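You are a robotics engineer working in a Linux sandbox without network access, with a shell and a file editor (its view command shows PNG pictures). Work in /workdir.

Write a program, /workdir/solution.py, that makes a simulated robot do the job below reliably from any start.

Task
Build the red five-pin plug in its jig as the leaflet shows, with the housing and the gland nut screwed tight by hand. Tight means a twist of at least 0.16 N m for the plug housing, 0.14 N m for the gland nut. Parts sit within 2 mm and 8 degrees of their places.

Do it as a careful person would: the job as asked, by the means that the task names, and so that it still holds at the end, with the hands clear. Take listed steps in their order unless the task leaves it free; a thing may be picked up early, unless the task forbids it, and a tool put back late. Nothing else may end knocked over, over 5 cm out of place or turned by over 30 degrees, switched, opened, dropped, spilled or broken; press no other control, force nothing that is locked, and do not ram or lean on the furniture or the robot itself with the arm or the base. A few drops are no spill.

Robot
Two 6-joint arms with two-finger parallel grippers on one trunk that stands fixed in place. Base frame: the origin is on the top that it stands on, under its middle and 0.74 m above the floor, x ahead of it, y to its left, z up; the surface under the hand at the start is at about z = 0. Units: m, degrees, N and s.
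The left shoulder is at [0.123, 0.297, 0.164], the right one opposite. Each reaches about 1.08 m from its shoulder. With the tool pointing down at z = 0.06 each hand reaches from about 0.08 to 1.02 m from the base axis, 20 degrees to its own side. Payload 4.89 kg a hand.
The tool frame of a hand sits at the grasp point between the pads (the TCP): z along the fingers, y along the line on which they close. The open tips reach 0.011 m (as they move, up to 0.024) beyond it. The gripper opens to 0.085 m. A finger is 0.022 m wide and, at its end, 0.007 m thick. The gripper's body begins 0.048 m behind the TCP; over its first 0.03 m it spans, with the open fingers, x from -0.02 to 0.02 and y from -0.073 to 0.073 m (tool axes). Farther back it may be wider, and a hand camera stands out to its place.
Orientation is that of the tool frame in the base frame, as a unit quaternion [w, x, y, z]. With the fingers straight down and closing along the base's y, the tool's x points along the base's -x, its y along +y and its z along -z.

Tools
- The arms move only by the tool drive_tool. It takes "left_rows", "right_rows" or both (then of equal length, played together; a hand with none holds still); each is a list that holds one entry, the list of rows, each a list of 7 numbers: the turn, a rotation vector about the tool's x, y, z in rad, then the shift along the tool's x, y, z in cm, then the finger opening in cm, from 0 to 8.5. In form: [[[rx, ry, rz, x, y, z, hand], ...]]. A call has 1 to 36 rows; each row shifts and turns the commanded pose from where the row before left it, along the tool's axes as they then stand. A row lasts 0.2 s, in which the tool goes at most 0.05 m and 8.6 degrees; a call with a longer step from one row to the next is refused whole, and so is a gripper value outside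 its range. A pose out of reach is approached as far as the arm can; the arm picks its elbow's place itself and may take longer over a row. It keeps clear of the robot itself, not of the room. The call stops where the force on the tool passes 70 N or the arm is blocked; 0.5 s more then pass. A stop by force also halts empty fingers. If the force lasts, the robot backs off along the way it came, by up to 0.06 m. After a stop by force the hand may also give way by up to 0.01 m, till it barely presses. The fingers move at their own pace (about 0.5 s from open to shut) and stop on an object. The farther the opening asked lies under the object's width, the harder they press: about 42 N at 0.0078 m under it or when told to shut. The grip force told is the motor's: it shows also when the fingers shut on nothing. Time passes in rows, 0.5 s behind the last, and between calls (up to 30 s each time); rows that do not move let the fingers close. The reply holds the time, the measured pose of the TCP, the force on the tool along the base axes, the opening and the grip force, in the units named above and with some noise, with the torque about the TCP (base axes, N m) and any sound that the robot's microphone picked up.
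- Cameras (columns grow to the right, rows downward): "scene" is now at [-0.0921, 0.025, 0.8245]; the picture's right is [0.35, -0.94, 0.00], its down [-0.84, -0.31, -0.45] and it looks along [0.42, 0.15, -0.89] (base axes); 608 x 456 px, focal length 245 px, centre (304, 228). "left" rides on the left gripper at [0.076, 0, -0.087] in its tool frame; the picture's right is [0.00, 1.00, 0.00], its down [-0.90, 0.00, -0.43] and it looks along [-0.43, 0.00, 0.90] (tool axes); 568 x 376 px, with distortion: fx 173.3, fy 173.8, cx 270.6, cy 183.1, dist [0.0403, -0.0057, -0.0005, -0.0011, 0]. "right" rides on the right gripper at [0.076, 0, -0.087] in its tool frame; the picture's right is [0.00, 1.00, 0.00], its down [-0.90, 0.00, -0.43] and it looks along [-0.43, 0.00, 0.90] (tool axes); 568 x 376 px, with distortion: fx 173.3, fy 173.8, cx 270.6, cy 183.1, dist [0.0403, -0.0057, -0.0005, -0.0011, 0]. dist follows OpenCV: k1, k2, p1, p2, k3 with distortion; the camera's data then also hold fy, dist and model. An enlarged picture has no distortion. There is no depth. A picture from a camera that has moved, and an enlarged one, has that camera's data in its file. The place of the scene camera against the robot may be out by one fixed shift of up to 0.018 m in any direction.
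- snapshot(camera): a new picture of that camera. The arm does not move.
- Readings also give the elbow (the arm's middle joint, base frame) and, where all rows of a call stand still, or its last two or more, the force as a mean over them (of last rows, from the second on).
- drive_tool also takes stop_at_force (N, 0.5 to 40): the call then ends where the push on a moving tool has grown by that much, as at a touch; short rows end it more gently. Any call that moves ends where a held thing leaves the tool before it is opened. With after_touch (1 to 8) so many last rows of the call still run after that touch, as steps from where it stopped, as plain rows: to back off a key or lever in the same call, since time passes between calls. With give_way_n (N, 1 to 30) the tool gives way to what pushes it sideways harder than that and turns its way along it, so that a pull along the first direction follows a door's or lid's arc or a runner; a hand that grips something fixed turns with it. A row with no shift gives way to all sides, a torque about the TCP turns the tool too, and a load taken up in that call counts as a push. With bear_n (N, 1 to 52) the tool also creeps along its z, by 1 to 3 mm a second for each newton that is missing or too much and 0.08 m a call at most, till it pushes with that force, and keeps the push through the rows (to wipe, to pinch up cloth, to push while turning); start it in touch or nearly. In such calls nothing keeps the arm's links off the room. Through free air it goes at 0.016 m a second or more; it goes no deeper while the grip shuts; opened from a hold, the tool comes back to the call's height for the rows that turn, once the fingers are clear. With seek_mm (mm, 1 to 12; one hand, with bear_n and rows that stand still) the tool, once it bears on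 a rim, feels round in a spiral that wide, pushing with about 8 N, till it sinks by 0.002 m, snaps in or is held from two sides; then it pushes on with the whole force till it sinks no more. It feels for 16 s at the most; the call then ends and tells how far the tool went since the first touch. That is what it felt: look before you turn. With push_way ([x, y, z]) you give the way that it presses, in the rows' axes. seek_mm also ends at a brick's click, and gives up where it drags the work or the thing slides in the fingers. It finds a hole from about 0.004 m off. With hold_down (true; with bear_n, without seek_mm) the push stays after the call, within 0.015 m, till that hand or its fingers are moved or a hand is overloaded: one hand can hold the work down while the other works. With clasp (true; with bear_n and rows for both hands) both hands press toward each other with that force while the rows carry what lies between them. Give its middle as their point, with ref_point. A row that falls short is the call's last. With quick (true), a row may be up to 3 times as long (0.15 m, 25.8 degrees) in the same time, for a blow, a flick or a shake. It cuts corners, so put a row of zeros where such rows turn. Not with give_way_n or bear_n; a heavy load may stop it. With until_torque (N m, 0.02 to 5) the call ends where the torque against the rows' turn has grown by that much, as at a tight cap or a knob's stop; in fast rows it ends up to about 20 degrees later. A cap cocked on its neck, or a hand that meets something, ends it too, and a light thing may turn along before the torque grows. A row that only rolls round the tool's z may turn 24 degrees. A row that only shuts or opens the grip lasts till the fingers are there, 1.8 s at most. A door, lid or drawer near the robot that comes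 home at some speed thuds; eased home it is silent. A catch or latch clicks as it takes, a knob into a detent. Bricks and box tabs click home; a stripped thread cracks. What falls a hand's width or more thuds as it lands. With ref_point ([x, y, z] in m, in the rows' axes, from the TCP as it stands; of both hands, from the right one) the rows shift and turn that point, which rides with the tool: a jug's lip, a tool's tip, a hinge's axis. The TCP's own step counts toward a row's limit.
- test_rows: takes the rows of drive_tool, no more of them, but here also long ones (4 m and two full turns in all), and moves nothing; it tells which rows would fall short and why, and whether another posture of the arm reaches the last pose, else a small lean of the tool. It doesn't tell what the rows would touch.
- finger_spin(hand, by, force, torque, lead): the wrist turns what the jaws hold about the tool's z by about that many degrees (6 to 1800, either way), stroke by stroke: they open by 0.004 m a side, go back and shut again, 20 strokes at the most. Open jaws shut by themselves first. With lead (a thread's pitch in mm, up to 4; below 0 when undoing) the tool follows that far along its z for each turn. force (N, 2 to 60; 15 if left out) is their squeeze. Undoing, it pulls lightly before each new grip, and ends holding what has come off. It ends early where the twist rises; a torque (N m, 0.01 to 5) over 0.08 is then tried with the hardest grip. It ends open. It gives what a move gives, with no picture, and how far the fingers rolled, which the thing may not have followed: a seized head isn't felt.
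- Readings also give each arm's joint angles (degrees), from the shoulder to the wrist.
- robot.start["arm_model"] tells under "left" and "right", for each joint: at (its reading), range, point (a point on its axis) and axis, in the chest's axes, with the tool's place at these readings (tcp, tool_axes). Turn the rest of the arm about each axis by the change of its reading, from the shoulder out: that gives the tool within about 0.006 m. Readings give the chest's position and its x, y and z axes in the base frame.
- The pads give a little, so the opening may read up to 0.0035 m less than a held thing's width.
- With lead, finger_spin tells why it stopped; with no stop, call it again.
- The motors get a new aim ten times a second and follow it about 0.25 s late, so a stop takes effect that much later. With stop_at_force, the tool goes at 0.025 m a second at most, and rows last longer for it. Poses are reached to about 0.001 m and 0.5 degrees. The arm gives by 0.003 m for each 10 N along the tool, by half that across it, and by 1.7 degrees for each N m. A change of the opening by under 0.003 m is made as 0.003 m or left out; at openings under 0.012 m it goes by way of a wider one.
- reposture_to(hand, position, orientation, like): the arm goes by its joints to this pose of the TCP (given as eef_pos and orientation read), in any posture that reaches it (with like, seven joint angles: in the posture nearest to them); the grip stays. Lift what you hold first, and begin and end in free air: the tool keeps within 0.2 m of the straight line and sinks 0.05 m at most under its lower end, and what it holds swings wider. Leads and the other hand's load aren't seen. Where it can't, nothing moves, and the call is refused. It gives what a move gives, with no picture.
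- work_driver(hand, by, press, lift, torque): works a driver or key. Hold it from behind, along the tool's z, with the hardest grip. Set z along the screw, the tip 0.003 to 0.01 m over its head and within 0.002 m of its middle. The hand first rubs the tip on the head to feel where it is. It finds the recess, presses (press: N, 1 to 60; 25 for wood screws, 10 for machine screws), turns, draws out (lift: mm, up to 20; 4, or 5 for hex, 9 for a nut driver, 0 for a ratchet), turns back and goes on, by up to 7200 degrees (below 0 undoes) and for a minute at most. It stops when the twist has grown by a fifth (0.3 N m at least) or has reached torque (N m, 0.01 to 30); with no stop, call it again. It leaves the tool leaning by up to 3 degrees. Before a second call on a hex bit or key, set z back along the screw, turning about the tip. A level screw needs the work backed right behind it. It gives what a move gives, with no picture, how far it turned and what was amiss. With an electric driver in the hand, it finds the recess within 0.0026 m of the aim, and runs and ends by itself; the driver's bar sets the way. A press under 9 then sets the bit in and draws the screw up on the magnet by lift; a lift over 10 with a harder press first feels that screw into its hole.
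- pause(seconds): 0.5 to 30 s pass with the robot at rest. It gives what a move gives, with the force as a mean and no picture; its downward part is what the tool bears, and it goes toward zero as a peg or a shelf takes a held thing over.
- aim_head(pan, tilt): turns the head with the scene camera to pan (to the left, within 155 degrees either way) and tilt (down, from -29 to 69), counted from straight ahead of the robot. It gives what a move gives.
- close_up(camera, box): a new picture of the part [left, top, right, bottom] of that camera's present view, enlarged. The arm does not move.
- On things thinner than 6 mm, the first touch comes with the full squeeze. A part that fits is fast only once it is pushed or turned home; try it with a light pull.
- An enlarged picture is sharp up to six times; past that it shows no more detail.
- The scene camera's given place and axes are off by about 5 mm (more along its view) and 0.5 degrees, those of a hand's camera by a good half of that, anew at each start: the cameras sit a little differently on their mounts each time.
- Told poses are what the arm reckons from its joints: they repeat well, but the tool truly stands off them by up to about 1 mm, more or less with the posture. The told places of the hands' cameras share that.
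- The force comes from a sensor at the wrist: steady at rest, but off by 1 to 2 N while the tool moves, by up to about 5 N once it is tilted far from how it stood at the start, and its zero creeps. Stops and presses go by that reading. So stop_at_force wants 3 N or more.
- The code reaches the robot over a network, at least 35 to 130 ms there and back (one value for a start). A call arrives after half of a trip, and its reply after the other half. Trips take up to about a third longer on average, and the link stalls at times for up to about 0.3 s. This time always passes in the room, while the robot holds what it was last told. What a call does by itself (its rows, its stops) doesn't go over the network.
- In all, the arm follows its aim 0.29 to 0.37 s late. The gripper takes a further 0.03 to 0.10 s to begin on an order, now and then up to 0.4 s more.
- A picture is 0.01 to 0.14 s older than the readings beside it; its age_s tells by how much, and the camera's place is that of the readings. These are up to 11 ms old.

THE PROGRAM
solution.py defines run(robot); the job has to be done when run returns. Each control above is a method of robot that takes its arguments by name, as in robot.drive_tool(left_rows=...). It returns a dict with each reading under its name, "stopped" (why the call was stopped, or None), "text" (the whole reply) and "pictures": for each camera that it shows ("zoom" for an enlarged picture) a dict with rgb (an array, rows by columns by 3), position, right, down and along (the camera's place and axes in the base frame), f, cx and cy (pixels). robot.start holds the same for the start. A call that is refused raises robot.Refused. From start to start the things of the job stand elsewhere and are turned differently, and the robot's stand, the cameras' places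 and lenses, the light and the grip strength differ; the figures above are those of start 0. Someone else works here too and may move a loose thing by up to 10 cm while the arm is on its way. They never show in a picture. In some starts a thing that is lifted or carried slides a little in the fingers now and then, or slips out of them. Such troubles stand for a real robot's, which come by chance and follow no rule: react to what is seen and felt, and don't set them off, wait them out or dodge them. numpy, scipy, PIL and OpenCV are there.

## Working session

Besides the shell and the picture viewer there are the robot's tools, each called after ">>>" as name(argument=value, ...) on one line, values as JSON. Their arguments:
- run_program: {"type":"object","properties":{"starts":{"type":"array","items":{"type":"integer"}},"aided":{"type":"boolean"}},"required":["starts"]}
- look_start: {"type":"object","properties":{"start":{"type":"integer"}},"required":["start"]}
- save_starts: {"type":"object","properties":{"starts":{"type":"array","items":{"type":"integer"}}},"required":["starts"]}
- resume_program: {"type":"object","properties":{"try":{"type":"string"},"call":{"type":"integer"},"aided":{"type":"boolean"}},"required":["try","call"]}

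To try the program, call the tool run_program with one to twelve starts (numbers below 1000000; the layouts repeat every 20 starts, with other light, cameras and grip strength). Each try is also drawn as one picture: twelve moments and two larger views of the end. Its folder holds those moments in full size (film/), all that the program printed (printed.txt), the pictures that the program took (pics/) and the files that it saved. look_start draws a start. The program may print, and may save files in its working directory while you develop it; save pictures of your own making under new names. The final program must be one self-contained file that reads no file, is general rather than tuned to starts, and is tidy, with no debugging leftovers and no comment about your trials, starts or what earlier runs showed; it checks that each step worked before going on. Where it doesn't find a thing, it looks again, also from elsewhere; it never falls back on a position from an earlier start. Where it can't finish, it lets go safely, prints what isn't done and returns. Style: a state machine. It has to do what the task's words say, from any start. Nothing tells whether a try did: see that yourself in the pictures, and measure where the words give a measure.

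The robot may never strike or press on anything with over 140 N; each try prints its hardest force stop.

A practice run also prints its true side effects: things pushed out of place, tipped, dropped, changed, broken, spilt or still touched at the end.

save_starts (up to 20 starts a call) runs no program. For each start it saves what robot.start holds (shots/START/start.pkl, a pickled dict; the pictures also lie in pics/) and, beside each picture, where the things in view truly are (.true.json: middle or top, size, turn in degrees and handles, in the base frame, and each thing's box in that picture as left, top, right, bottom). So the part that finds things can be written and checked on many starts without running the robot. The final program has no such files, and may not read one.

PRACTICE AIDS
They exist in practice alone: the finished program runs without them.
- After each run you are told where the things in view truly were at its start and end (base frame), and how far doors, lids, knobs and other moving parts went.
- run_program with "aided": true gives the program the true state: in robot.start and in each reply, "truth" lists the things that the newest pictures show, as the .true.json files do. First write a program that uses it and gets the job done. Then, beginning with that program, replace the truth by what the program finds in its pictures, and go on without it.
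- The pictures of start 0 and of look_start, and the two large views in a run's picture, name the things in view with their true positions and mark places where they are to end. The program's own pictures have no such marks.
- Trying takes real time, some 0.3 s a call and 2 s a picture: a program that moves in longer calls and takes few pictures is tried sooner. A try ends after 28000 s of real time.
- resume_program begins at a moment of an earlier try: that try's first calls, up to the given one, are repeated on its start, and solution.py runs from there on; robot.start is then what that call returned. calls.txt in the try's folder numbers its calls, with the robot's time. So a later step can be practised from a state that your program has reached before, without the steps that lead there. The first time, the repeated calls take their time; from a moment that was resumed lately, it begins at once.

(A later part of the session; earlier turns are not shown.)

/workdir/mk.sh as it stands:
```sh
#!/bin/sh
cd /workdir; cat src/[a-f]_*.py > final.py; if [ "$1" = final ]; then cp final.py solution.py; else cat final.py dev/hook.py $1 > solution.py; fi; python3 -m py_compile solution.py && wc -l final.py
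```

```bash
cd /workdir; sed -n 1,340p src/f_job.py
```

```text
# ---------------------------------------------------------------- the steps

Grip = namedtuple("Grip", "rank hand width slopes")
PAD_POINTS = [(0, 10), (5, 6), (-5, 6), (0, 3), (8.5, 2.5), (-8.5, 2.5)]


@dataclass
class Step:
    """One step of the leaflet. Heights count from the jig's floor to the part's foot."""

    shape: Shape
    base: Shape             # what it is put on
    seat: float             # its height when fitted
    caught: float           # below this height it may be let go
    tips: float             # how far above its foot the fingertips hold it
    width: float            # between the pads
    squeeze: float = 85.0   # how much farther than that they are told to shut
    aside: float = 0.0      # from its axis to the middle of the grip
    lug: float = 0.0        # how much wider it is over its key
    shaft: float = 0.0      # how thick a pin is below its head
    leans: tuple = (0, 15, 30, 45)
    hole: int = None        # of the shroud
    lead: float = 0.0       # of its thread
    twist: float = 0.0      # N m, to which it is tightened

    def grasp(self, spin, pitch, side=1):
        """The hand's pose in the part's frame; a leaning hand holds it near the pads' lower corner."""
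        along = np.clip(pitch / 4, -7, 7)
        over_lug = 3.5 if self.lug and abs(np.sin(np.radians(spin))) > 0.85 else 0
        height = self.tips + over_lug + (11 - abs(along)) * abs(np.sin(np.radians(pitch)))
        return turn(z=spin) @ shift(0, side * self.aside, height) @ turn(y=pitch) @ pads(self.width, along, 0)

    def grips(self):
        """The ways to hold a fallen part: on its waist, else by its ends or, if it is a pin, by its shaft."""
        shape, (low, high) = self.shape, self.shape.waist
        lying, upright = [shape.side, -shape.side], [0] if self.shaft else [0, 180]
        heights = dict.fromkeys([(low + high) / 2, max((low + high) / 2, high - 5)])
        holds = list(product(PAD_POINTS, heights, dict.fromkeys([self.aside, -self.aside])))
        for pitch in range(-180, 180, 10):
            for rank, (point, height, aside) in enumerate(holds):
                hand = shift(0, aside, height) @ turn(y=pitch) @ pads(self.width, *point)
                yield Grip(rank, hand, self.width, upright + lying)
            for height in (32, 12) if self.shaft else ():
                yield Grip(12, shift(z=height) @ turn(y=pitch) @ pads(self.shaft, 0, 2), self.shaft, lying)
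        length = shape.height - shape.outside[0, 1]
        for (rank, point), way in product(enumerate(PAD_POINTS), () if self.shaft else (90, -90)):
            yield Grip(12 + rank, shift(*shape.middle) @ turn(y=90) @ turn(z=way) @ pads(length, *point), length, lying)

    def slopes(self, grip):
        """The tilts at which the part can be put down from a grip, each with the hand's lean; a pin stands in its hole."""
        for slope in grip.slopes:
            tool = self.shape.resting(slope) @ grip.hand
            if 180 - tilt(tool) < 76 and (lowest(tool, grip.width) > -1.5 or self.shaft and not slope):
                yield slope, 180 - tilt(tool)


STEPS = [
    Step(SHROUD, JIG, seat=0, caught=2, tips=28, width=56, lug=4.5),
    Step(GASKET, SHROUD, seat=37, caught=54.5, tips=1, width=4.2, aside=26, leans=(0, 30, 45)),
    Step(EARTH_PIN, SHROUD, seat=4, caught=38, tips=59, width=11, shaft=7, hole=0),
    *(Step(THIN_PIN, SHROUD, seat=4, caught=38, tips=59, width=8.6, shaft=5, hole=hole) for hole in (2, 3, 1, 4)),
    Step(RETAINER, SHROUD, seat=53, caught=56, tips=3.5, width=45),
    Step(HOUSING, SHROUD, seat=43, caught=52, tips=18, width=56.8, lead=3, twist=0.3),
    Step(SEAL, HOUSING, seat=97, caught=100, tips=10.5, width=20.5, squeeze=3.5),
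    Step(RING, HOUSING, seat=106, caught=109, tips=4.5, width=26.6),
    Step(NUT, HOUSING, seat=98, caught=107, tips=8, width=36.7, lead=2, twist=0.26),
]

# ---------------------------------------------------------------- the job


class Job:
    """The state machine: each state is a method that returns the next one."""

    HIGH = 380.0
    CARRY = 85.0
    HEADINGS = range(-105, 106, 15)

    def __init__(self, robot):
        self.robot = robot
        self.left, self.right = self.arms = [Arm(robot, side) for side in ("left", "right")]
        self.arm = None
        self.bench = Bench()
        self.jig = None
        self.todo = list(STEPS)
        self.fitted = []
        self.target = self.choice = self.grasp = None
        self.held = self.place = None
        self.begin_step()

    def begin_step(self):
        self.tries, self.tight = {}, False
        self.last_seen, self.fallen, self.viewpoints, self.leads = None, False, [], []

    def run(self):
        state = self.raise_hands
        try:
            while state:
                state = state()
        except (Trouble, self.robot.Refused) as trouble:
            self.give_up(trouble)

    # -------- helpers

    @property
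    def step(self):
        return self.todo[0]

    def count(self, what, most):
        """Counts a try within the present step, and gives up after too many."""
        self.tries[what] = self.tries.get(what, 0) + 1
        if self.tries[what] > most:
            raise Trouble(f"too many tries to {what}")
        return self.tries[what]

    def assembly(self, arm):
        """The jig and the fitted parts as (shape, pose), where this arm sees them."""
        jig = self.jig if arm.jig is None else arm.jig
        return [(JIG, jig)] + [(shape, jig @ frame) for shape, frame in self.fitted]

    def assembly_top(self, arm):
        return max(frame[2, 3] + shape.height for shape, frame in self.assembly(arm))

    def seat(self, arm):
        """Where the present part belongs."""
        step = self.step
        base = [frame for shape, frame in self.assembly(arm) if shape is step.base][0]
        place = HOLE_SPOTS[step.hole] if step.hole is not None else (0, 0)
        return at_height(base @ shift(*place), arm.jig[2, 3] + step.seat)

    def obstacles(self, arm):
        return np.vstack([self.bench.obstacles(), *(apply(frame, shape.shell) for shape, frame in self.assembly(arm))])

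    def arms_for(self, point):
        return self.arms if point[1] > self.jig[1, 3] + 90 else self.arms[::-1]

    def use(self, arm):
        """Makes this the working arm, and takes the other one out of its way."""
        if self.arm not in (arm, None):
            self.park(self.arm)
        self.arm = arm

    def park(self, arm):
        self.travel(arm, pointing_down(340, self.jig[1, 3] + arm.sign * 380, 330))

    def way(self, arm, start, end, held=None):
        """Up, across and down from one pose to another, clear of all that stands on the bench."""
        floor = max(self.CARRY, self.assembly_top(arm) + 12)
        load = np.zeros((1, 3)) if held is None else apply(held, self.step.shape.shell)
        frames = [between(start, end, share) for share in np.linspace(0, 1, 11)]
        hang = max(frame[2, 3] - min(lowest(frame, 12), apply(frame, load)[:, 2].min()) for frame in frames)
        height = max(start[2, 3], end[2, 3], floor + hang)
        if any(arm.room(at_height(frame, height), arm.gap, self.bench.leaflet) <= 0 for frame in frames[1:-1]):
            height = max(height, self.HIGH)
        return [*arm.way_round(at_height(start, height), at_height(end, height)), end]

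    def travel(self, arm, target, opening=None):
        if apart(arm.aim, target) < 15 and abs(arm.yaw - heading(target)) < 10:
            return arm.move(target, opening=opening)
        return arm.move(*self.way(arm, arm.aim, target, self.held), opening=opening)

    def view_of(self, arm, point, size, height, ahead=50.0, spin=0.0):
        """Takes a picture of a point from the first viewpoint that is free and in reach."""
        self.use(arm)
        obstacles = np.vstack([self.obstacles(arm), self.bench.ground(point, self.jig)])
        for yaw, pitch in product((0, -40, 40, -80, 80), (0, 15, 30, 45)):
            tool = standing(*point, spin + yaw) @ turn(y=pitch) @ shift(ahead, 0, height) @ FINGERS_DOWN
            tool = at_height(tool, max(tool[2, 3], self.CARRY))
            beyond_shoulder = np.linalg.norm(origin(tool @ CAMERA)[:2] - arm.foot) > 215
            if abs(spin + yaw) < 115 and beyond_shoulder and arm.room(tool, 85, obstacles) > 10 \
                    and arm.can_reach(self.way(arm, arm.aim, tool)) and self.travel(arm, tool, opening=85):
                return arm.look(point, size)
        return None

    def missing_shapes(self):
        return list(dict.fromkeys(step.shape for step in self.todo))

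    def best_sighting(self):
        return next((sighting for sighting in self.bench.loose if sighting.shape is self.step.shape), None)

    # -------- getting ready

    def raise_hands(self):
        for arm in self.arms:
            arm.move(pointing_down(*origin(arm.aim)[:2], self.HIGH), opening=85)
        for arm in self.arms[::-1] if self.left.aim[1, 3] < 200 else self.arms:
            if not arm.move(pointing_down(340, arm.sign * 380, self.HIGH)):
                raise Trouble("an arm is blocked")
        return self.find_jig

    def find_jig(self):
        for arm, x, y in ((self.right, 260, 50), (self.right, 260, -150), (self.left, 260, 250), (self.left, 340, 50)):
            arm.move(pointing_down(x + 40, y, self.HIGH))
            view = arm.look([x, y, 0], 400)
            self.bench.record(view)
            for _, frame in spot(view, JIG, shift(z=JIG.FLOOR), 0.7)[:4]:
                frame, support = measure(view, JIG, frame, 6.0)
                if support > 0.5:
                    self.jig, self.arm = frame, arm
                    self.left.wall = self.right.wall = frame[0, 3] + self.bench.WALL
                    self.park(self.left if arm is self.right else self.right)
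                    return self.calibrate_cameras
            arm.move(pointing_down(340, arm.sign * 380, self.HIGH))
        raise Trouble("the jig is not to be seen")

    def calibrate_cameras(self):
        """Finds for each camera how it sits on its mount, and where its arm has the jig."""
        self.count("calibrate the cameras", 4)
        arm = next(arm for arm in (self.arm, *self.arms) if arm.jig is None)
        self.use(arm)
        middle, views = origin(self.jig), []
        self.travel(arm, pointing_down(*middle[:2], 130), opening=85)
        for yaw, ahead, pitch in ((0, 0, 0), (70, 0, 0), (70, 55, 0), (-70, 55, 0), (-70, 0, 0), (0, 0, 30)):
            tool = standing(*middle[:2], 95, yaw) @ shift(ahead) @ turn(y=pitch) @ FINGERS_DOWN
            if arm.can_reach([tool]) and arm.move(tool, settle=2):
                views.append(arm.look(middle + 6 * UP, 125))
        if len(views) >= 4:
            mount, jig, misfit = calibrate(views, self.jig)
            if misfit < 0.25:
                arm.mount, arm.jig = mount, best_turn(views[0], JIG, jig, JIG.SECTOR)
                self.jig = arm.jig
                for point in self.tiles(arm):
                    self.take_stock(point, 300)
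        return self.calibrate_cameras if any(arm.jig is None for arm in self.arms) else self.search

    def tiles(self, arm):
        """The middles of the pictures that cover an arm's side of the station."""
        x, y, _ = origin(self.jig)
        return [np.array([x + ahead, y + (260 if arm is self.left else -170), 0]) for ahead in (110, -90)]

    def take_stock(self, point, size, spin=0.0):
        view = self.view_of(self.arms_for(point)[0], point, size, min(size + 10, 340), spin=spin)
        if view:
            self.bench.survey(view, self.missing_shapes(), self.jig)
        return view

    # -------- fetching a part

    def plan_search(self):
        """Where to look: where the part was last, among the parts like it, and all over the station."""
        attempt = self.count("find it", 12)
        views = [(point, 300) for arm in self.arms for point in self.tiles(arm)]
        alike = [origin(frame) for _, shape, frame in self.bench.loose if shape.colour == self.step.shape.colour == BRASS]
        if alike:
            views.insert(0, (np.median(alike, axis=0) + 50 * UP, 130))
        if self.last_seen is not None:
            views = [(self.last_seen, 330)] + sorted(views, key=lambda view: np.linalg.norm(view[0] - self.last_seen))
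        return [(*view, (0, 60, -60)[(attempt - 1) % 3]) for view in views]

    def search(self):
        """Looks for the present part, a picture at a time; after one round also for one that has fallen over."""
        if self.leads:
            return self.examine
        if self.best_sighting():
            self.viewpoints = []
            return self.approach
        self.viewpoints = self.viewpoints or self.plan_search()
        view = self.take_stock(*self.viewpoints.pop(0))
        if view and self.fallen:
            self.leads = self.bench.leads(view, self.step.shape, self.assembly(self.arm))
        self.fallen = self.fallen or not (self.viewpoints or self.best_sighting())
        return self.search

    def placings(self, arm, held):
        """Hand poses that put the held part on its seat, the easiest first."""
        seat = self.seat(arm)
        tool = seat @ inverse(held)
        spins = [0] if self.step.shape.keyed else [yaw - heading(tool) for yaw in self.HEADINGS]
        tools = [seat @ turn(z=spin) @ inverse(held) for spin in spins]
        obstacles = np.vstack([self.bench.obstacles(), self.bench.ground(origin(seat), self.jig)])
        return self.roomiest(arm, tools, obstacles)

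    def roomiest(self, arm, tools, obstacles):
        """Those of the hand poses that are free, the easiest first."""
        tools = [tool for tool in tools if abs(heading(tool)) < 115]
        rooms = [min(arm.room(tool, self.step.width + 14, obstacles), 20) for tool in tools]
        order = np.argsort([abs(heading(tool)) - 10 * room for tool, room in zip(tools, rooms)])
        return [tools[index] for index in order if rooms[index] > 0]

    def hover(self, tool, frame):
        """A pose above a grasp from which the part is seen well."""
        return at_height(tool, max(tool[2, 3] + 30, frame[2, 3] + self.step.shape.height + 50, self.CARRY + 15))

    def plan(self, sighting):
        """Chooses the arm, and returns the grasp in reach that has the most room and leans least."""
        step, frame = self.step, sighting.frame
        obstacles = self.obstacles(self.arm)
        obstacles = obstacles[np.linalg.norm(obstacles - origin(frame), axis=1) < 90 + 2 * obstacles[:, 2]]
        options = []
        for yaw, pitch, side in product(self.HEADINGS, step.leans, (1, -1) if step.aside else (1,)):
            grasp = step.grasp(yaw - bearing(frame[:3, 0]), pitch, side)
            room = clearance(frame @ grasp, step.width + 14, obstacles)
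            last = heading(self.seat(self.arm) @ grasp) if step.shape.keyed else 0
            if room > 0.5 and abs(last) < 110:
                cost = 15 * max(0, 5 - room) + pitch + (abs(yaw) + abs(last)) / 8 + max(abs(yaw), abs(last)) / 20
                for rank, arm in enumerate(self.arms_for(origin(frame))):
                    choice = (arm.side, yaw, pitch, side)
                    options.append((cost + 70 * rank + 12 * self.tries.get(choice, 0), choice, arm, grasp))
        for _, self.choice, arm, grasp in sorted(options, key=lambda option: option[0]):
            tool, held = frame @ grasp, inverse(grasp)
            if np.linalg.norm((tool @ [0, 0, -240, 1])[:2] - arm.foot) < 200:
                continue
            hover = self.hover(tool, frame)
            spare = shift(*(8 * unit(arm.foot - origin(tool)[:2])), -3) @ tool
            for place in self.placings(arm, held)[:1]:
                self.use(arm)
                if arm.can_reach([*self.way(arm, arm.aim, hover), spare, *self.way(arm, tool, place, held)]):
                    return grasp
        return None

    def approach(self):
        """Goes above the part and looks at it, until it is found where the plan had it."""
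        self.count("get at it", 20)
        self.target = target = self.best_sighting()
        self.last_seen = origin(at_height(target.frame, 0))
        self.grasp = self.plan(target)
        if self.grasp is None:
            return self.doubt()
        arm, shape = self.arm, target.shape
        if not self.travel(arm, self.hover(target.frame @ self.grasp, target.frame), opening=85):
            return self.approach
        view = arm.look(apply(target.frame, shape.plain.middle), max(2 * shape.radius, shape.height, 45) + 35)
        self.bench.forget(target)
        rivals = [other for other in self.missing_shapes() if other.colour == shape.colour]
        seen = [new for new in self.bench.survey(view, rivals, self.jig) if new.shape is shape]
        if not seen:
            return self.search
        found = min(seen, key=lambda new: apart(new.frame, target.frame))
        spin = wrap(bearing(found.frame[:3, 0]) - bearing(target.frame[:3, 0]))
        if apart(found.frame, target.frame) > 5 or abs(spin) > 10:
            return self.approach
        self.target = found
        return self.pick

    def holds(self):
        return self.arm.gap > self.arm.opening + 1.5

    def lower_onto(self, tool, on_floor):
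        """Brings the open fingers round the part; where they come close to the floor, they feel for it."""
        arm = self.arm
```

```bash
cd /workdir; sed -n 341,700p src/f_job.py; cat dev/hook.py
```

```text
        way = origin(tool) - origin(arm.aim)
        if not on_floor:
            return not arm.feel(way, 6, step=4) and arm.miss(tool) < 3
        if arm.feel(way - 6 * unit(way), 6, step=4):
            return False
        if arm.feel((6 + on_floor) * unit(way), 3, step=1.2):
            return arm.tool[2, 3] < tool[2, 3] + 1.5 and arm.move(shift(*-unit(way)) @ arm.aim)
        return arm.miss(tool) < 3 + min(on_floor, 2)

    def take(self, tool, above, width, spare, on_floor):
        """Goes down from above and grips; backs out again unless the fingers shut on the part's width."""
        arm, step = self.arm, self.step
        self.count(self.choice, 8)
        arm.move_exactly(above, opening=width + spare, settle=2)
        if self.lower_onto(tool, on_floor) and -2.2 < arm.grip(width - step.squeeze) - width < 2.2 + step.lug:
            self.bench.forget(self.target)
            self.place = tool
            return True
        arm.grip(width + spare)
        arm.move(above)
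        return False

    def pick(self):
        attempt = self.count("pick it up", 12)
        tool = self.target.frame @ self.grasp
        if self.take(tool, at_height(tool, self.arm.aim[2, 3]), self.step.width, 14, 7 * (self.step.tips < 2)):
            self.held = inverse(self.grasp)
            return self.carry
        return self.approach if attempt % 3 else self.doubt()

    # -------- recovering a part that has fallen

    def doubt(self):
        """Has the part that was aimed at looked at closely."""
        self.bench.forget(self.target)
        self.leads = [apply(self.target.frame, self.step.shape.middle)]
        return self.examine

    def let_go_at(self, point):
        """Forgets where the present part is, but for a guess."""
        self.held, self.last_seen, self.fallen, self.viewpoints = None, point * [1, 1, 0], True, []
        self.bench.loose = [sighting for sighting in self.bench.loose if sighting.shape is not self.step.shape]

    def lost(self):
        print(f"{self.step.shape.name}: slipped out of the fingers")
        arm = self.arm
        arm.accept_pose()
        self.let_go_at((origin(self.place) + 2 * origin(arm.aim)) / 3)
        return self.inspect if apart(arm.aim, self.jig) < 60 else self.search

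    def examine(self):
        """Looks from three sides at what may be the part, and finds how it lies."""
        self.count("make it out", 30)
        point, shape = self.leads.pop(0), self.step.shape
        size, height = max(2 * shape.radius, shape.height) + 60, max(100, self.assembly_top(self.arm) + 50 - point[2])
        arm = self.arms_for(point)[0]
        views = [self.view_of(arm, point, size, height, ahead, spin) for ahead, spin in ((0, 60), (100, 0), (0, -60))]
        views = [view for view in views if view]
        found = fit_fallen(views, shape, point, self.assembly(arm)) if len(views) > 1 else Sighting(0, shape, None)
        if found.score < 1.5 or apply(found.frame, shape.points)[:, 2].min() < -7:
            return self.search
        middle = shift(*apply(found.frame, shape.middle))
        self.bench.account_for(shape, middle)
        self.target, self.leads, self.viewpoints = found, [], []
        floor = self.bench.floor_height(shape, found.frame)
        if tilt(found.frame) < 6 and abs(found.frame[2, 3] - floor) < 3 and apart(found.frame, self.jig) > 45:
            upright = Sighting(3, shape, measure(views[-1], shape, standing(*origin(middle)[:2], floor), 2.0)[0])
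            if self.plan(upright) is not None:
                self.bench.loose.insert(0, upright)
                return self.approach
        return self.retrieve

    def rescues(self, frame):
        """Grasps for a part in any attitude, each with the tilt at which it can be set down: the best first."""
        step, shape = self.step, self.step.shape
        obstacles = np.vstack([self.obstacles(self.arm), self.bench.ground(apply(frame, shape.middle), self.jig)])
        floor = apply(frame, np.vstack([circle(shape.radius, height)[0] for height in shape.waist]))[:, 2].min()
        options = []
        spun = [(spin, frame @ turn(z=spin)) for spin in range(0, 360, 15)]
        for grip in step.grips():
            slopes = list(step.slopes(grip))
            for spin, part in spun if slopes else ():
                tool = part @ grip.hand
                roll, lean, yaw = abs(np.degrees(np.arcsin(tool[2, 1]))), 180 - tilt(tool), heading(tool)
                if roll > 52 or lean > 76 or abs(yaw) > 160 or lowest(tool, grip.width) < floor + 0.5:
                    continue
                for rank, arm in enumerate(self.arms_for(origin(frame))):
                    room = arm.room(tool, grip.width + 9, obstacles)
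                    choice = (arm.side, grip.width, round(yaw / 40), round(1.5 * tool[2, 0]), round(spin / 20))
                    cost = (15 * max(0, 5 - room) + lean ** 2 / 150 + roll + yaw ** 2 / 800 + 3 * grip.rank
                            + 15 * rank + 30 * self.tries.get(choice, 0))
                    options += [(cost + last_lean ** 2 / 150 + abs(slope), choice, arm, tool, grip, slope)
                                for slope, last_lean in slopes if room > 0.5]
        return [option[1:] for option in sorted(options, key=lambda option: option[0])]

    def resting_places(self, arm, held, slope):
        """Hand poses that set the part down on free mat, where one that lies can be stood up from. Pins go to their seat."""
        step, shape = self.step, self.step.shape
        if isinstance(shape, Pin) and not slope:
            return self.placings(arm, held)[:4]
        standing_up = [standing(0, 0, shape.waist.mean(), 90 - 90 * sign) @ turn(y=12.5 - sign * slope / 2)
                       @ pads(step.width, *PAD_POINTS[0]) for sign in (1, -1)]
        places = []
        for point in self.bench.free_spots(self.jig):
            obstacles = np.vstack([self.obstacles(arm), self.bench.ground(point, self.jig)])
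            frames = [standing(*point, yaw) @ shape.resting(slope) for yaw in range(-90, 91, 30)]
            frames = [frame for frame in frames if slope in (0, 180) or self.roomiest(arm, frame @ standing_up, obstacles)]
            places += self.roomiest(arm, [frame @ inverse(held) for frame in frames], obstacles)[:1]
        return sorted(places, key=lambda tool: apart(tool, self.jig) - min(np.linalg.norm(origin(tool)[:2] - arm.foot), 400))[:4]

    def retrieve(self):
        """Takes the fallen part with a leaning hand, so that turning the hand sets it upright, or nearer to that."""
        self.count("retrieve it", 10)
        step, shape, axis = self.step, self.step.shape, self.target.frame[:3, 2]
        middle = apply(self.target.frame, shape.middle)
        frame = standing(*middle, bearing(axis)) @ turn(y=tilt(self.target.frame)) @ shift(*-shape.middle)
        frame = shift(z=max(0, self.bench.floor_height(shape, shift(*middle)) - apply(frame, shape.points)[:, 2].min())) @ frame
        tried = set()
        for self.choice, arm, tool, grip, slope in self.rescues(frame):
            if (self.choice, slope) in tried:
                continue
            tried.add((self.choice, slope))
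            back = -tool[:3, 2] if step.aside else unit(UP - tool[2, 1] * tool[:3, 1])
            above, held = shift(*(shape.radius + 25) * back) @ tool, inverse(grip.hand)
            self.use(arm)
            way_in = [*self.way(arm, arm.aim, above), tool]
            places = self.resting_places(arm, held, slope) if arm.can_reach(way_in) else []
            place = next((place for place in places if arm.can_reach(way_in + self.way(arm, tool, place, held))), None)
            if place is None:
                continue
            spare = 9 + 2 * min(step.lug, arm.room(tool, grip.width + 9, self.obstacles(arm)))
            if not (self.travel(arm, above, opening=85) and self.take(tool, above, grip.width, spare, 1.0)):
                break
            self.held = inverse(arm.tool) @ tool @ held
            if isinstance(shape, Pin) and not slope:
                return self.carry
            self.place = place
            return self.set_down
        self.let_go_at(middle)
        self.leads = [middle]
        return self.examine

    def set_down(self):
        """Sets the held part down at the place chosen for that, or else where it came from, and lets go."""
        arm, step, place = self.arm, self.step, self.place
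        above = shift(z=45 if isinstance(step.shape, Pin) else 12) @ place
        arm.move(*self.way(arm, arm.aim, above, self.held), settle=2)
        if not self.holds():
            return self.lost
        arm.feel(origin(place) - 3 * UP - origin(arm.aim), 4, step=2)
        point = apply(arm.tool @ self.held, step.shape.middle)
        arm.grip(arm.gap + 14)
        arm.move(shift(z=step.shape.radius + 40) @ arm.aim)
        self.let_go_at(point)
        return self.search

    # -------- fitting it

    def carry(self):
        """Brings the part above its seat."""
        self.count("carry it", 20)
        arm = self.arm
        lift = max(self.assembly_top(arm) + 20, self.CARRY) - self.seat(arm)[2, 3]
        ways = ([*self.way(arm, arm.aim, shift(z=lift) @ tool, self.held), tool] for tool in self.placings(arm, self.held))
        way = next((way for way in ways if arm.can_reach(way)), None)
        if way is None:
            return self.set_down
        arrived = arm.move(*way[:-1], settle=2)
        if not self.holds():
            return self.lost
        return self.line_up if arrived else self.carry

    def line_up(self):
        """Measures how the part sits in the fingers."""
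        arm, step, shape = self.arm, self.step, self.step.shape
        view = arm.look(apply(arm.tool @ self.held, shape.middle), max(2 * shape.radius, 0.8 * shape.height) + 25)
        frame, pads = view.tool @ self.held, view.tool @ shift(z=finger_reach(step.width) - 4)
        fits = [fit_pose([view], shape, frame, freedom + [4 * shape.keyed], pivot=pads, tries=4000)
                for freedom in ([2, 1, 3, 1.5, 3], [6, 1.5, 9, 3, 14])]
        frame, support = fits[int(fits[1][1] > fits[0][1] + 0.03)]
        self.held = inverse(view.tool) @ frame
        return self.insert

    def foot_height(self):
        return (self.arm.tool @ self.held)[2, 3] - self.arm.jig[2, 3]

    def insert(self):
        """Lowers the part until it touches, and tells by its height whether it went in."""
        attempt = self.count("fit it", 12)
        arm, step, hover = self.arm, self.step, self.arm.aim
        tool = min(self.placings(arm, self.held), key=lambda tool: abs(heading(tool) - arm.yaw), default=None)
        if tool is None or attempt % 6 == 0:
            return self.set_down
        if attempt > 2:
            tool = shift(*apply(turn(z=137 * attempt), [0.9, 0, 0])) @ tool
        entry = self.assembly_top(arm) + 4 - self.seat(arm)[2, 3]
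        arm.move(shift(z=entry + 8) @ tool, step=10, settle=0)
        arm.move_exactly(shift(z=entry) @ tool, step=10, settle=0)
        depth = entry + 3
        if step.hole is not None:
            tips = apply(arm.aim, [(x, 0, finger_reach(step.width)) for x in (-11, 11)])
            depth = min(depth, tips[:, 2].min() - self.assembly_top(arm) - 2.5)
        touched = arm.feel(-depth * UP, 4, step=2.5)
        if touched and self.holds() and self.foot_height() > step.caught and not step.aside:
            arm.seek(2 if attempt < 3 else 4, 8)
        if not self.holds():
            return self.lost
        if self.foot_height() < step.caught:
            return self.release
        arm.move(at_height(arm.aim, hover[2, 3]), settle=2)
        return self.line_up if self.holds() else self.lost

    def release(self):
        arm, step = self.arm, self.step
        if step.aside:
            arm.move(shift(z=1) @ arm.aim, settle=0)
        arm.grip(step.width + (9 if step.aside else 13))
        self.held = None
        if step.lead and tilt(arm.aim) > 177:
            return self.screw
        self.withdraw()
        return self.screw if step.lead else self.inspect

    def top_with_part(self):
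        return max(self.seat(self.arm)[2, 3] + self.step.shape.height, self.assembly_top(self.arm))

    def withdraw(self):
        arm = self.arm
        arm.move(at_height(arm.aim, max(arm.aim[2, 3] + 10, self.top_with_part() + 45)), settle=0)

    def get_round(self):
        """Brings the upright, open hand round the part on its thread; backs out if a finger lands on it."""
        arm, step = self.arm, self.step
        x, y, z = origin(self.seat(arm))
        tool = pointing_down(x, y, z + 6 + step.tips + finger_reach(step.width), np.clip(arm.yaw, -105, 105))
        arm.move_exactly(at_height(tool, max(arm.aim[2, 3], tool[2, 3])), opening=step.width + 13, settle=0)
        if arm.aim[2, 3] > tool[2, 3] + 3 and arm.feel(origin(tool) - origin(arm.aim), 6, step=4):
            self.withdraw()
            return False
        return True

    def screw(self):
        """Turns the part home by hand, until the wrist feels that it is tight."""
        self.count("tighten it", 6)
        arm, step = self.arm, self.step
        if not self.get_round():
            return self.doubt()
        self.tight = any("rose to the torque" in arm.spin(angle, step.lead, step.twist) for angle in (1500, 400))
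        self.withdraw()
        return self.inspect

    def unscrew(self):
        """Takes a part that went tight too soon off its thread, to start it anew."""
        self.count("start its thread", 3)
        arm, step = self.arm, self.step
        self.tight = False
        if not self.get_round():
            return self.doubt()
        if not any("has come off" in arm.spin(-1200, -step.lead, 3 * step.twist) for _ in range(3)):
            self.withdraw()
            return self.inspect
        arm.grip(step.width - step.squeeze)
        self.held = inverse(step.grasp(0, 0))
        return self.carry

    def find_on_seat(self, view):
        """How the present part lies on its seat, level or cocked: its pose and the share of its edges found."""
        shape, seat, assembly = self.step.shape, self.seat(self.arm), self.assembly(self.arm)
        guesses = [(seat, 1.5, 1.5), (seat, 8, 6)]
        if not isinstance(shape, Pin):
            guesses += [(shift(z=7) @ seat @ turn(x, y), 4, 6) for x, y, _ in circle(12, 0, 8)[0]]
        fits = [fit_pose([view], shape, guess, [1.5, 1.5, rise, lean, lean, 4 * shape.keyed], assembly)
                for guess, rise, lean in guesses]
        colours = [0 if isinstance(shape, Pin) else match_colours(view, shape, frame)[0] for frame, _ in fits]
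        return fits[np.argmax([support + 0.5 * colour - 0.005 * tilt(frame) for (frame, support), colour in zip(fits, colours)])]

    def inspect(self):
        """Looks whether the part sits where it belongs, from a second side if in doubt."""
        self.count("see it seated", 20)
        arm, step = self.arm, self.step
        shape, seat = step.shape, self.seat(arm)
        middle = apply(seat, UP * shape.height * 0.7)
        yaw, self.target = np.clip(arm.yaw, -60, 60), Sighting(0, shape, seat)
        for yaw in (yaw, yaw - np.copysign(60, yaw)):
            self.travel(arm, pointing_down(*middle[:2], self.top_with_part() + 45, yaw), opening=85)
            view = arm.look(middle, max(2 * shape.radius, 30) + 30)
            frame, support = self.find_on_seat(view)
            seated = -2 < frame[2, 3] - seat[2, 3] < 2.4 and tilt(frame) < 4 and apart(frame, seat) < 2.5
            if support > 0.52 and seated and (self.tight or not step.lead):
                frame, _ = fit_pose([view], shape, seat, [1.5, 1.5, 0, 0, 0, 4 * shape.keyed], self.assembly(arm))
                return self.next_step(inverse(arm.jig) @ frame)
            if support > max(0.52, self.target.score) and frame[2, 3] > seat[2, 3] - 2:
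                self.target = Sighting(support, shape, frame)
        if not self.target.score:
            self.let_go_at(origin(seat))
            return self.search
        if self.tight:
            return self.unscrew
        if step.lead:
            return self.screw if tilt(self.target.frame) < 8 else self.doubt()
        return self.press if self.count("press it home", 9) % 4 else self.doubt()

    def press(self):
        """Presses the high side of a part down with one finger of the open hand, first on top, then at its rim."""
        arm, shape, opening = self.arm, self.step.shape, 70.0
        seat, high = self.seat(arm), bearing(-self.target.frame[:3, 2])
        outward = apply(turn(z=high), [1, 0, 0])
        for inset in (7.0, 2.5):
            tip = origin(seat) + (shape.radius - inset - opening / 2) * outward + shape.height * UP
            tool = pointing_down(*tip + finger_reach(opening) * UP, wrap(2 * high - 180) / 2)
            above = at_height(tool, self.top_with_part() + finger_reach(opening) + 10)
            arm.move(at_height(above, arm.aim[2, 3]), opening=opening)
            arm.move_exactly(above)
            arm.feel(origin(tool) - UP - origin(arm.aim), 5, step=2.5)
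            arm.move(shift(*3 * outward + UP) @ arm.aim, shift(*3 * outward) @ above)
        return self.inspect

    def next_step(self, place):
        print(f"{self.step.shape.name}: fitted")
        self.fitted.append((self.todo.pop(0).shape, place))
        self.begin_step()
        return self.search if self.todo else self.finish

    # -------- ending

    def finish(self):
        self.park(self.arm)
        print("The plug is built.")

    def give_up(self, trouble):
        """Puts down what is held, takes the hand away and tells what is left to do."""
        try:
            if self.held is not None:
                self.set_down()
            if self.arm:
                self.arm.move(at_height(self.arm.aim, self.HIGH), opening=85)
        except self.robot.Refused as refusal:
            print(f"The hand could not be taken away: {refusal}")
        print(f"Stopped: {trouble}. Not done: {', '.join(step.shape.name for step in self.todo)}.")


def run(robot):
    Job(robot).run()


# ======== development hook ========
import pickle, time, traceback, sys, os
np.set_printoptions(precision=1, suppress=True, linewidth=200)
LOG = open('log.txt', 'w', buffering=1); T0 = time.time(); G = dict(n=0, pic=0, truth={}, quiet=0)
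def log(*a): print(*a, file=LOG)
def desc(f): return '%s yaw %.1f tilt %.1f' % (origin(f), bearing(f[:3, 0]), tilt(f))
class Spy:
    def __init__(s, r): s.r = r; s.start = r.start; s.Refused = r.Refused
    def __getattr__(s, name):
        def call(**k):
            try: r = getattr(s.r, name)(**k)
            except s.r.Refused as e: log('   REFUSED', name, e); raise
            G['n'] += 1; G['reply'] = r
            if name == 'test_rows':
                if 'fall short' in r['text']:
                    G['short'] = G.get('short', 0) + 1
                    if G.get('why'): log('      SHORT', list(k)[0][0], len(list(k.values())[0][0]), r['text'][:260].replace('\n', ' '))
                return r
            if name == 'close_up': G['picture'] = r['pictures']['zoom']
            else:
                h = k.get('hand') or ('left' if 'left_rows' in k else 'right')
                extra = [l for l in r['text'].split('\n') if not l.startswith(('left', 'right', 'time', 'chest', 'head', 'stopped', 'truth', 'stops so far'))]
                log('   #%d %.0fs %s %s' % (G['n'], r['time_s'], name[:5], h[0]), np.array(r[h + '_eef_pos']) * 1000, 'gap %.1f' % (r[h + '_finger_gap'] * 1000),
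                    'F', r[h + '_wrist_force'], 'Tz', r[h + '_torque'][2], (r['stopped'] or '').replace('the commanded pose now lies on the row', '').replace('the force on the tool changed by as much as was asked', 'TOUCH')[:150], str(extra)[:200] if extra else '')
            if name == 'close_up': G['now'] = r.get('truth') or []
            return r
        return call
_look = Arm.look
def look(self, point, size):
    v = _look(self, point, size); G['pic'] += 1; v.id = G['pic']
    pickle.dump(dict(picture=G['picture'], tcp=origin(self.tool), gap=self.gap, mount=self.mount, truth=G['now'], jig=self.jig, held=G['job'].held), open('p%03d.pkl' % v.id, 'wb'))
    log('   picture p%03d' % v.id, 'at', np.array(point))
    for t in G['now']:
        key = (t['name'], tuple(t['centre']), t.get('tilt'))
        if key not in G['truth']:
            G['truth'][key] = 1; log('      TRUE', t['name'], np.array(t['centre']) * 1000, 'yaw', t.get('yaw'), 'tilt', t.get('tilt'), t.get('foot_top_z'))
    return v
Arm.look = look
def quiet(f):
    def g(*a, **k):
        G['quiet'] += 1
        try: return f(*a, **k)
        finally: G['quiet'] -= 1
    return g
_fit = fit_pose
def fit_pose(views, shape, frame, freedom, *a, **k):
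    f, s = _fit(views, shape, frame, freedom, *a, **k)
    if not G['quiet']: log('      fit', shape.name, list(freedom), 'moved', origin(f) - origin(frame), '->', desc(f), 'support %.2f' % s)
    return f, s
measure = quiet(measure)
_cal = quiet(calibrate)
def calibrate(views, jig):
    r = _cal(views, jig); log('      mount', r[0].round(2).tolist(), desc(r[1]), 'misfit %.2f' % r[2]); return r
_survey = quiet(Bench.survey)
def survey(self, *a, **k):
    r = _survey(self, *a, **k)
    for x in r: log('      seen', x.shape.name, '%.2f' % x.score, desc(x.frame))
    return r
Bench.survey = survey
_plan = Job.plan
def plan(self, *a, **k):
    r = _plan(self, *a, **k)
    if r is None: log('      plan none lean X'); return r
    t = a[0].frame @ r; log('      plan', self.arm.side, 'heading %.0f lean %.0f' % (heading(t), 180 - tilt(t)), 'shorts', G.pop('short', 0)); return r
Job.plan = plan
_move = Arm.move
def move(self, *t, **k):
    r = _move(self, *t, **k); e = inverse(t[-1]) @ self.tool
    log('      miss', origin(self.tool) - origin(t[-1]), '%.1f deg' % np.linalg.norm(rotation_vector(e)), '' if r else 'FAILED'); return r
Arm.move = move
Job.DEFAULTS = dict(tight=False, choice=None, place=None, last_seen=None, fallen=False, viewpoints=[], leads=[])
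_ff = quiet(fit_fallen)
def fit_fallen(views, shape, *a):
    r = _ff(views, shape, *a); log('      fallen %.2f' % r.score, apply(r.frame, shape.middle), 'tilt %.1f toward %.0f' % (tilt(r.frame), bearing(r.frame[:3, 2]))); return r
_leads = Bench.leads
def leads(self, *a):
    r = _leads(self, *a); log('      leads', np.array(r).round().tolist()); return r
Bench.leads = leads
def hd(t): return '%s h %.0f pitch %.0f roll %.0f' % (origin(t), heading(t), np.degrees(np.arcsin(-t[2, 0] * -1)), np.degrees(np.arcsin(t[2, 1])))
_take = Job.take
def take(self, tool, *a):
    log('      take', self.arm.side, hd(tool), 'shorts', G.pop('short', 0)); return _take(self, tool, *a)
Job.take = take
_sd = Job.set_down
def sd(self):
    f = self.place @ self.held; log('      place', hd(self.place), 'part tilt %.0f' % tilt(f)); return _sd(self)
Job.set_down = sd
_fos = quiet(Job.find_on_seat)
def fos(self, v):
    f, s = _fos(self, v); log('      on seat', origin(f) - origin(self.seat(self.arm)), 'tilt %.1f high %.0f support %.2f' % (tilt(f), bearing(-f[:3, 2]), s)); return f, s
Job.find_on_seat = fos
SH = {v.name: v for v in (JIG, SHROUD, GASKET, EARTH_PIN, THIN_PIN, RETAINER, HOUSING, SEAL, RING, NUT)}
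def snap(job, name):
    class P(pickle.Pickler):
        def persistent_id(s, o):
            if isinstance(o, Shape): return ('shape', o.name)
            if isinstance(o, Step): return ('step', [i for i, x in enumerate(STEPS) if x is o][0])
            if isinstance(o, Sighting): return ('sighting', (o.score, o.shape.name, o.frame))
            if isinstance(o, Arm): return ('arm', o.side)
    arms = {a.side: {k: ({x: y for x, y in v.items() if x != 'pictures'} if k == 'reply' else v) for k, v in vars(a).items() if k != 'robot'} for a in job.arms}
    for d in arms.values(): d['lens'] = dict(d['lens'], rgb=np.zeros(d['lens']['rgb'].shape[:2] + (0,)))
    P(open('s%03d.pkl' % G['n'], 'wb')).dump((name, {k: v for k, v in vars(job).items() if k not in ('robot', 'bench', 'raise_hands')}, {k: v for k, v in vars(job.bench).items() if k != 'cells'}, arms, G['pic']))
def restore(robot, path):
    arms = {s: Arm.__new__(Arm) for s in ('left', 'right')}; seen = {}
    class U(pickle.Unpickler):
        def persistent_load(s, p):
            k, v = p
            if k == 'sighting': return seen.setdefault(v[2].tobytes(), Sighting(v[0], SH[v[1]], v[2]))
            return SH[v] if k == 'shape' else STEPS[v] if k == 'step' else arms[v]
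    name, j, b, a, G['pic'] = U(open(path, 'rb')).load()
    for s in arms: vars(arms[s]).update(a[s], robot=robot); vars(arms[s]).setdefault('winding', a[s].get('yaw')); vars(arms[s]).setdefault('wall', j['jig'][0, 3] + Bench.WALL if j['jig'] is not None else np.inf)
    job = Job.__new__(Job); vars(job).update(getattr(Job, 'DEFAULTS', {})); vars(job).update(j, robot=robot, bench=Bench()); vars(job.bench).update(b)
    G['n'] = int(path[-7:-4]); return job, name
RESUME = None
def state(name):
    f = getattr(Job, name)
    def g(self, *a):
        log('%s [%s] #%d real %.0f cpu %.0f' % (name.upper(), self.todo[0].shape.name if self.todo else '', G['n'], time.time() - T0, time.process_time())); snap(self, name); return f(self, *a)
    setattr(Job, name, g)
for n in 'raise_hands find_jig calibrate_cameras search approach pick carry line_up insert release screw inspect press unscrew lost finish give_up set_down examine retrieve'.split():
    if hasattr(Job, n): state(n)
_print = print
def print(*a, **k):
    if 'file' not in k:
        log('>>', *a)
        if str(a[0]).endswith('fitted'): return
    _print(*a, **k)
def run(robot):
    if RESUME:
        job, name = restore(Spy(robot), RESUME[0]); job.raise_hands = getattr(job, RESUME[1] or name)
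    else: job = Job(Spy(robot))
    G['job'] = job
    try: job.run()
    except Exception: log(traceback.format_exc()); _print(traceback.format_exc()[-400:])
    _print('real %.0f s, pictures %d' % (time.time() - T0, G['pic']))
```

```bash
cd /workdir; cp -r src /tmp/src_046; ./mk.sh
```

```text
1636 final.py
```

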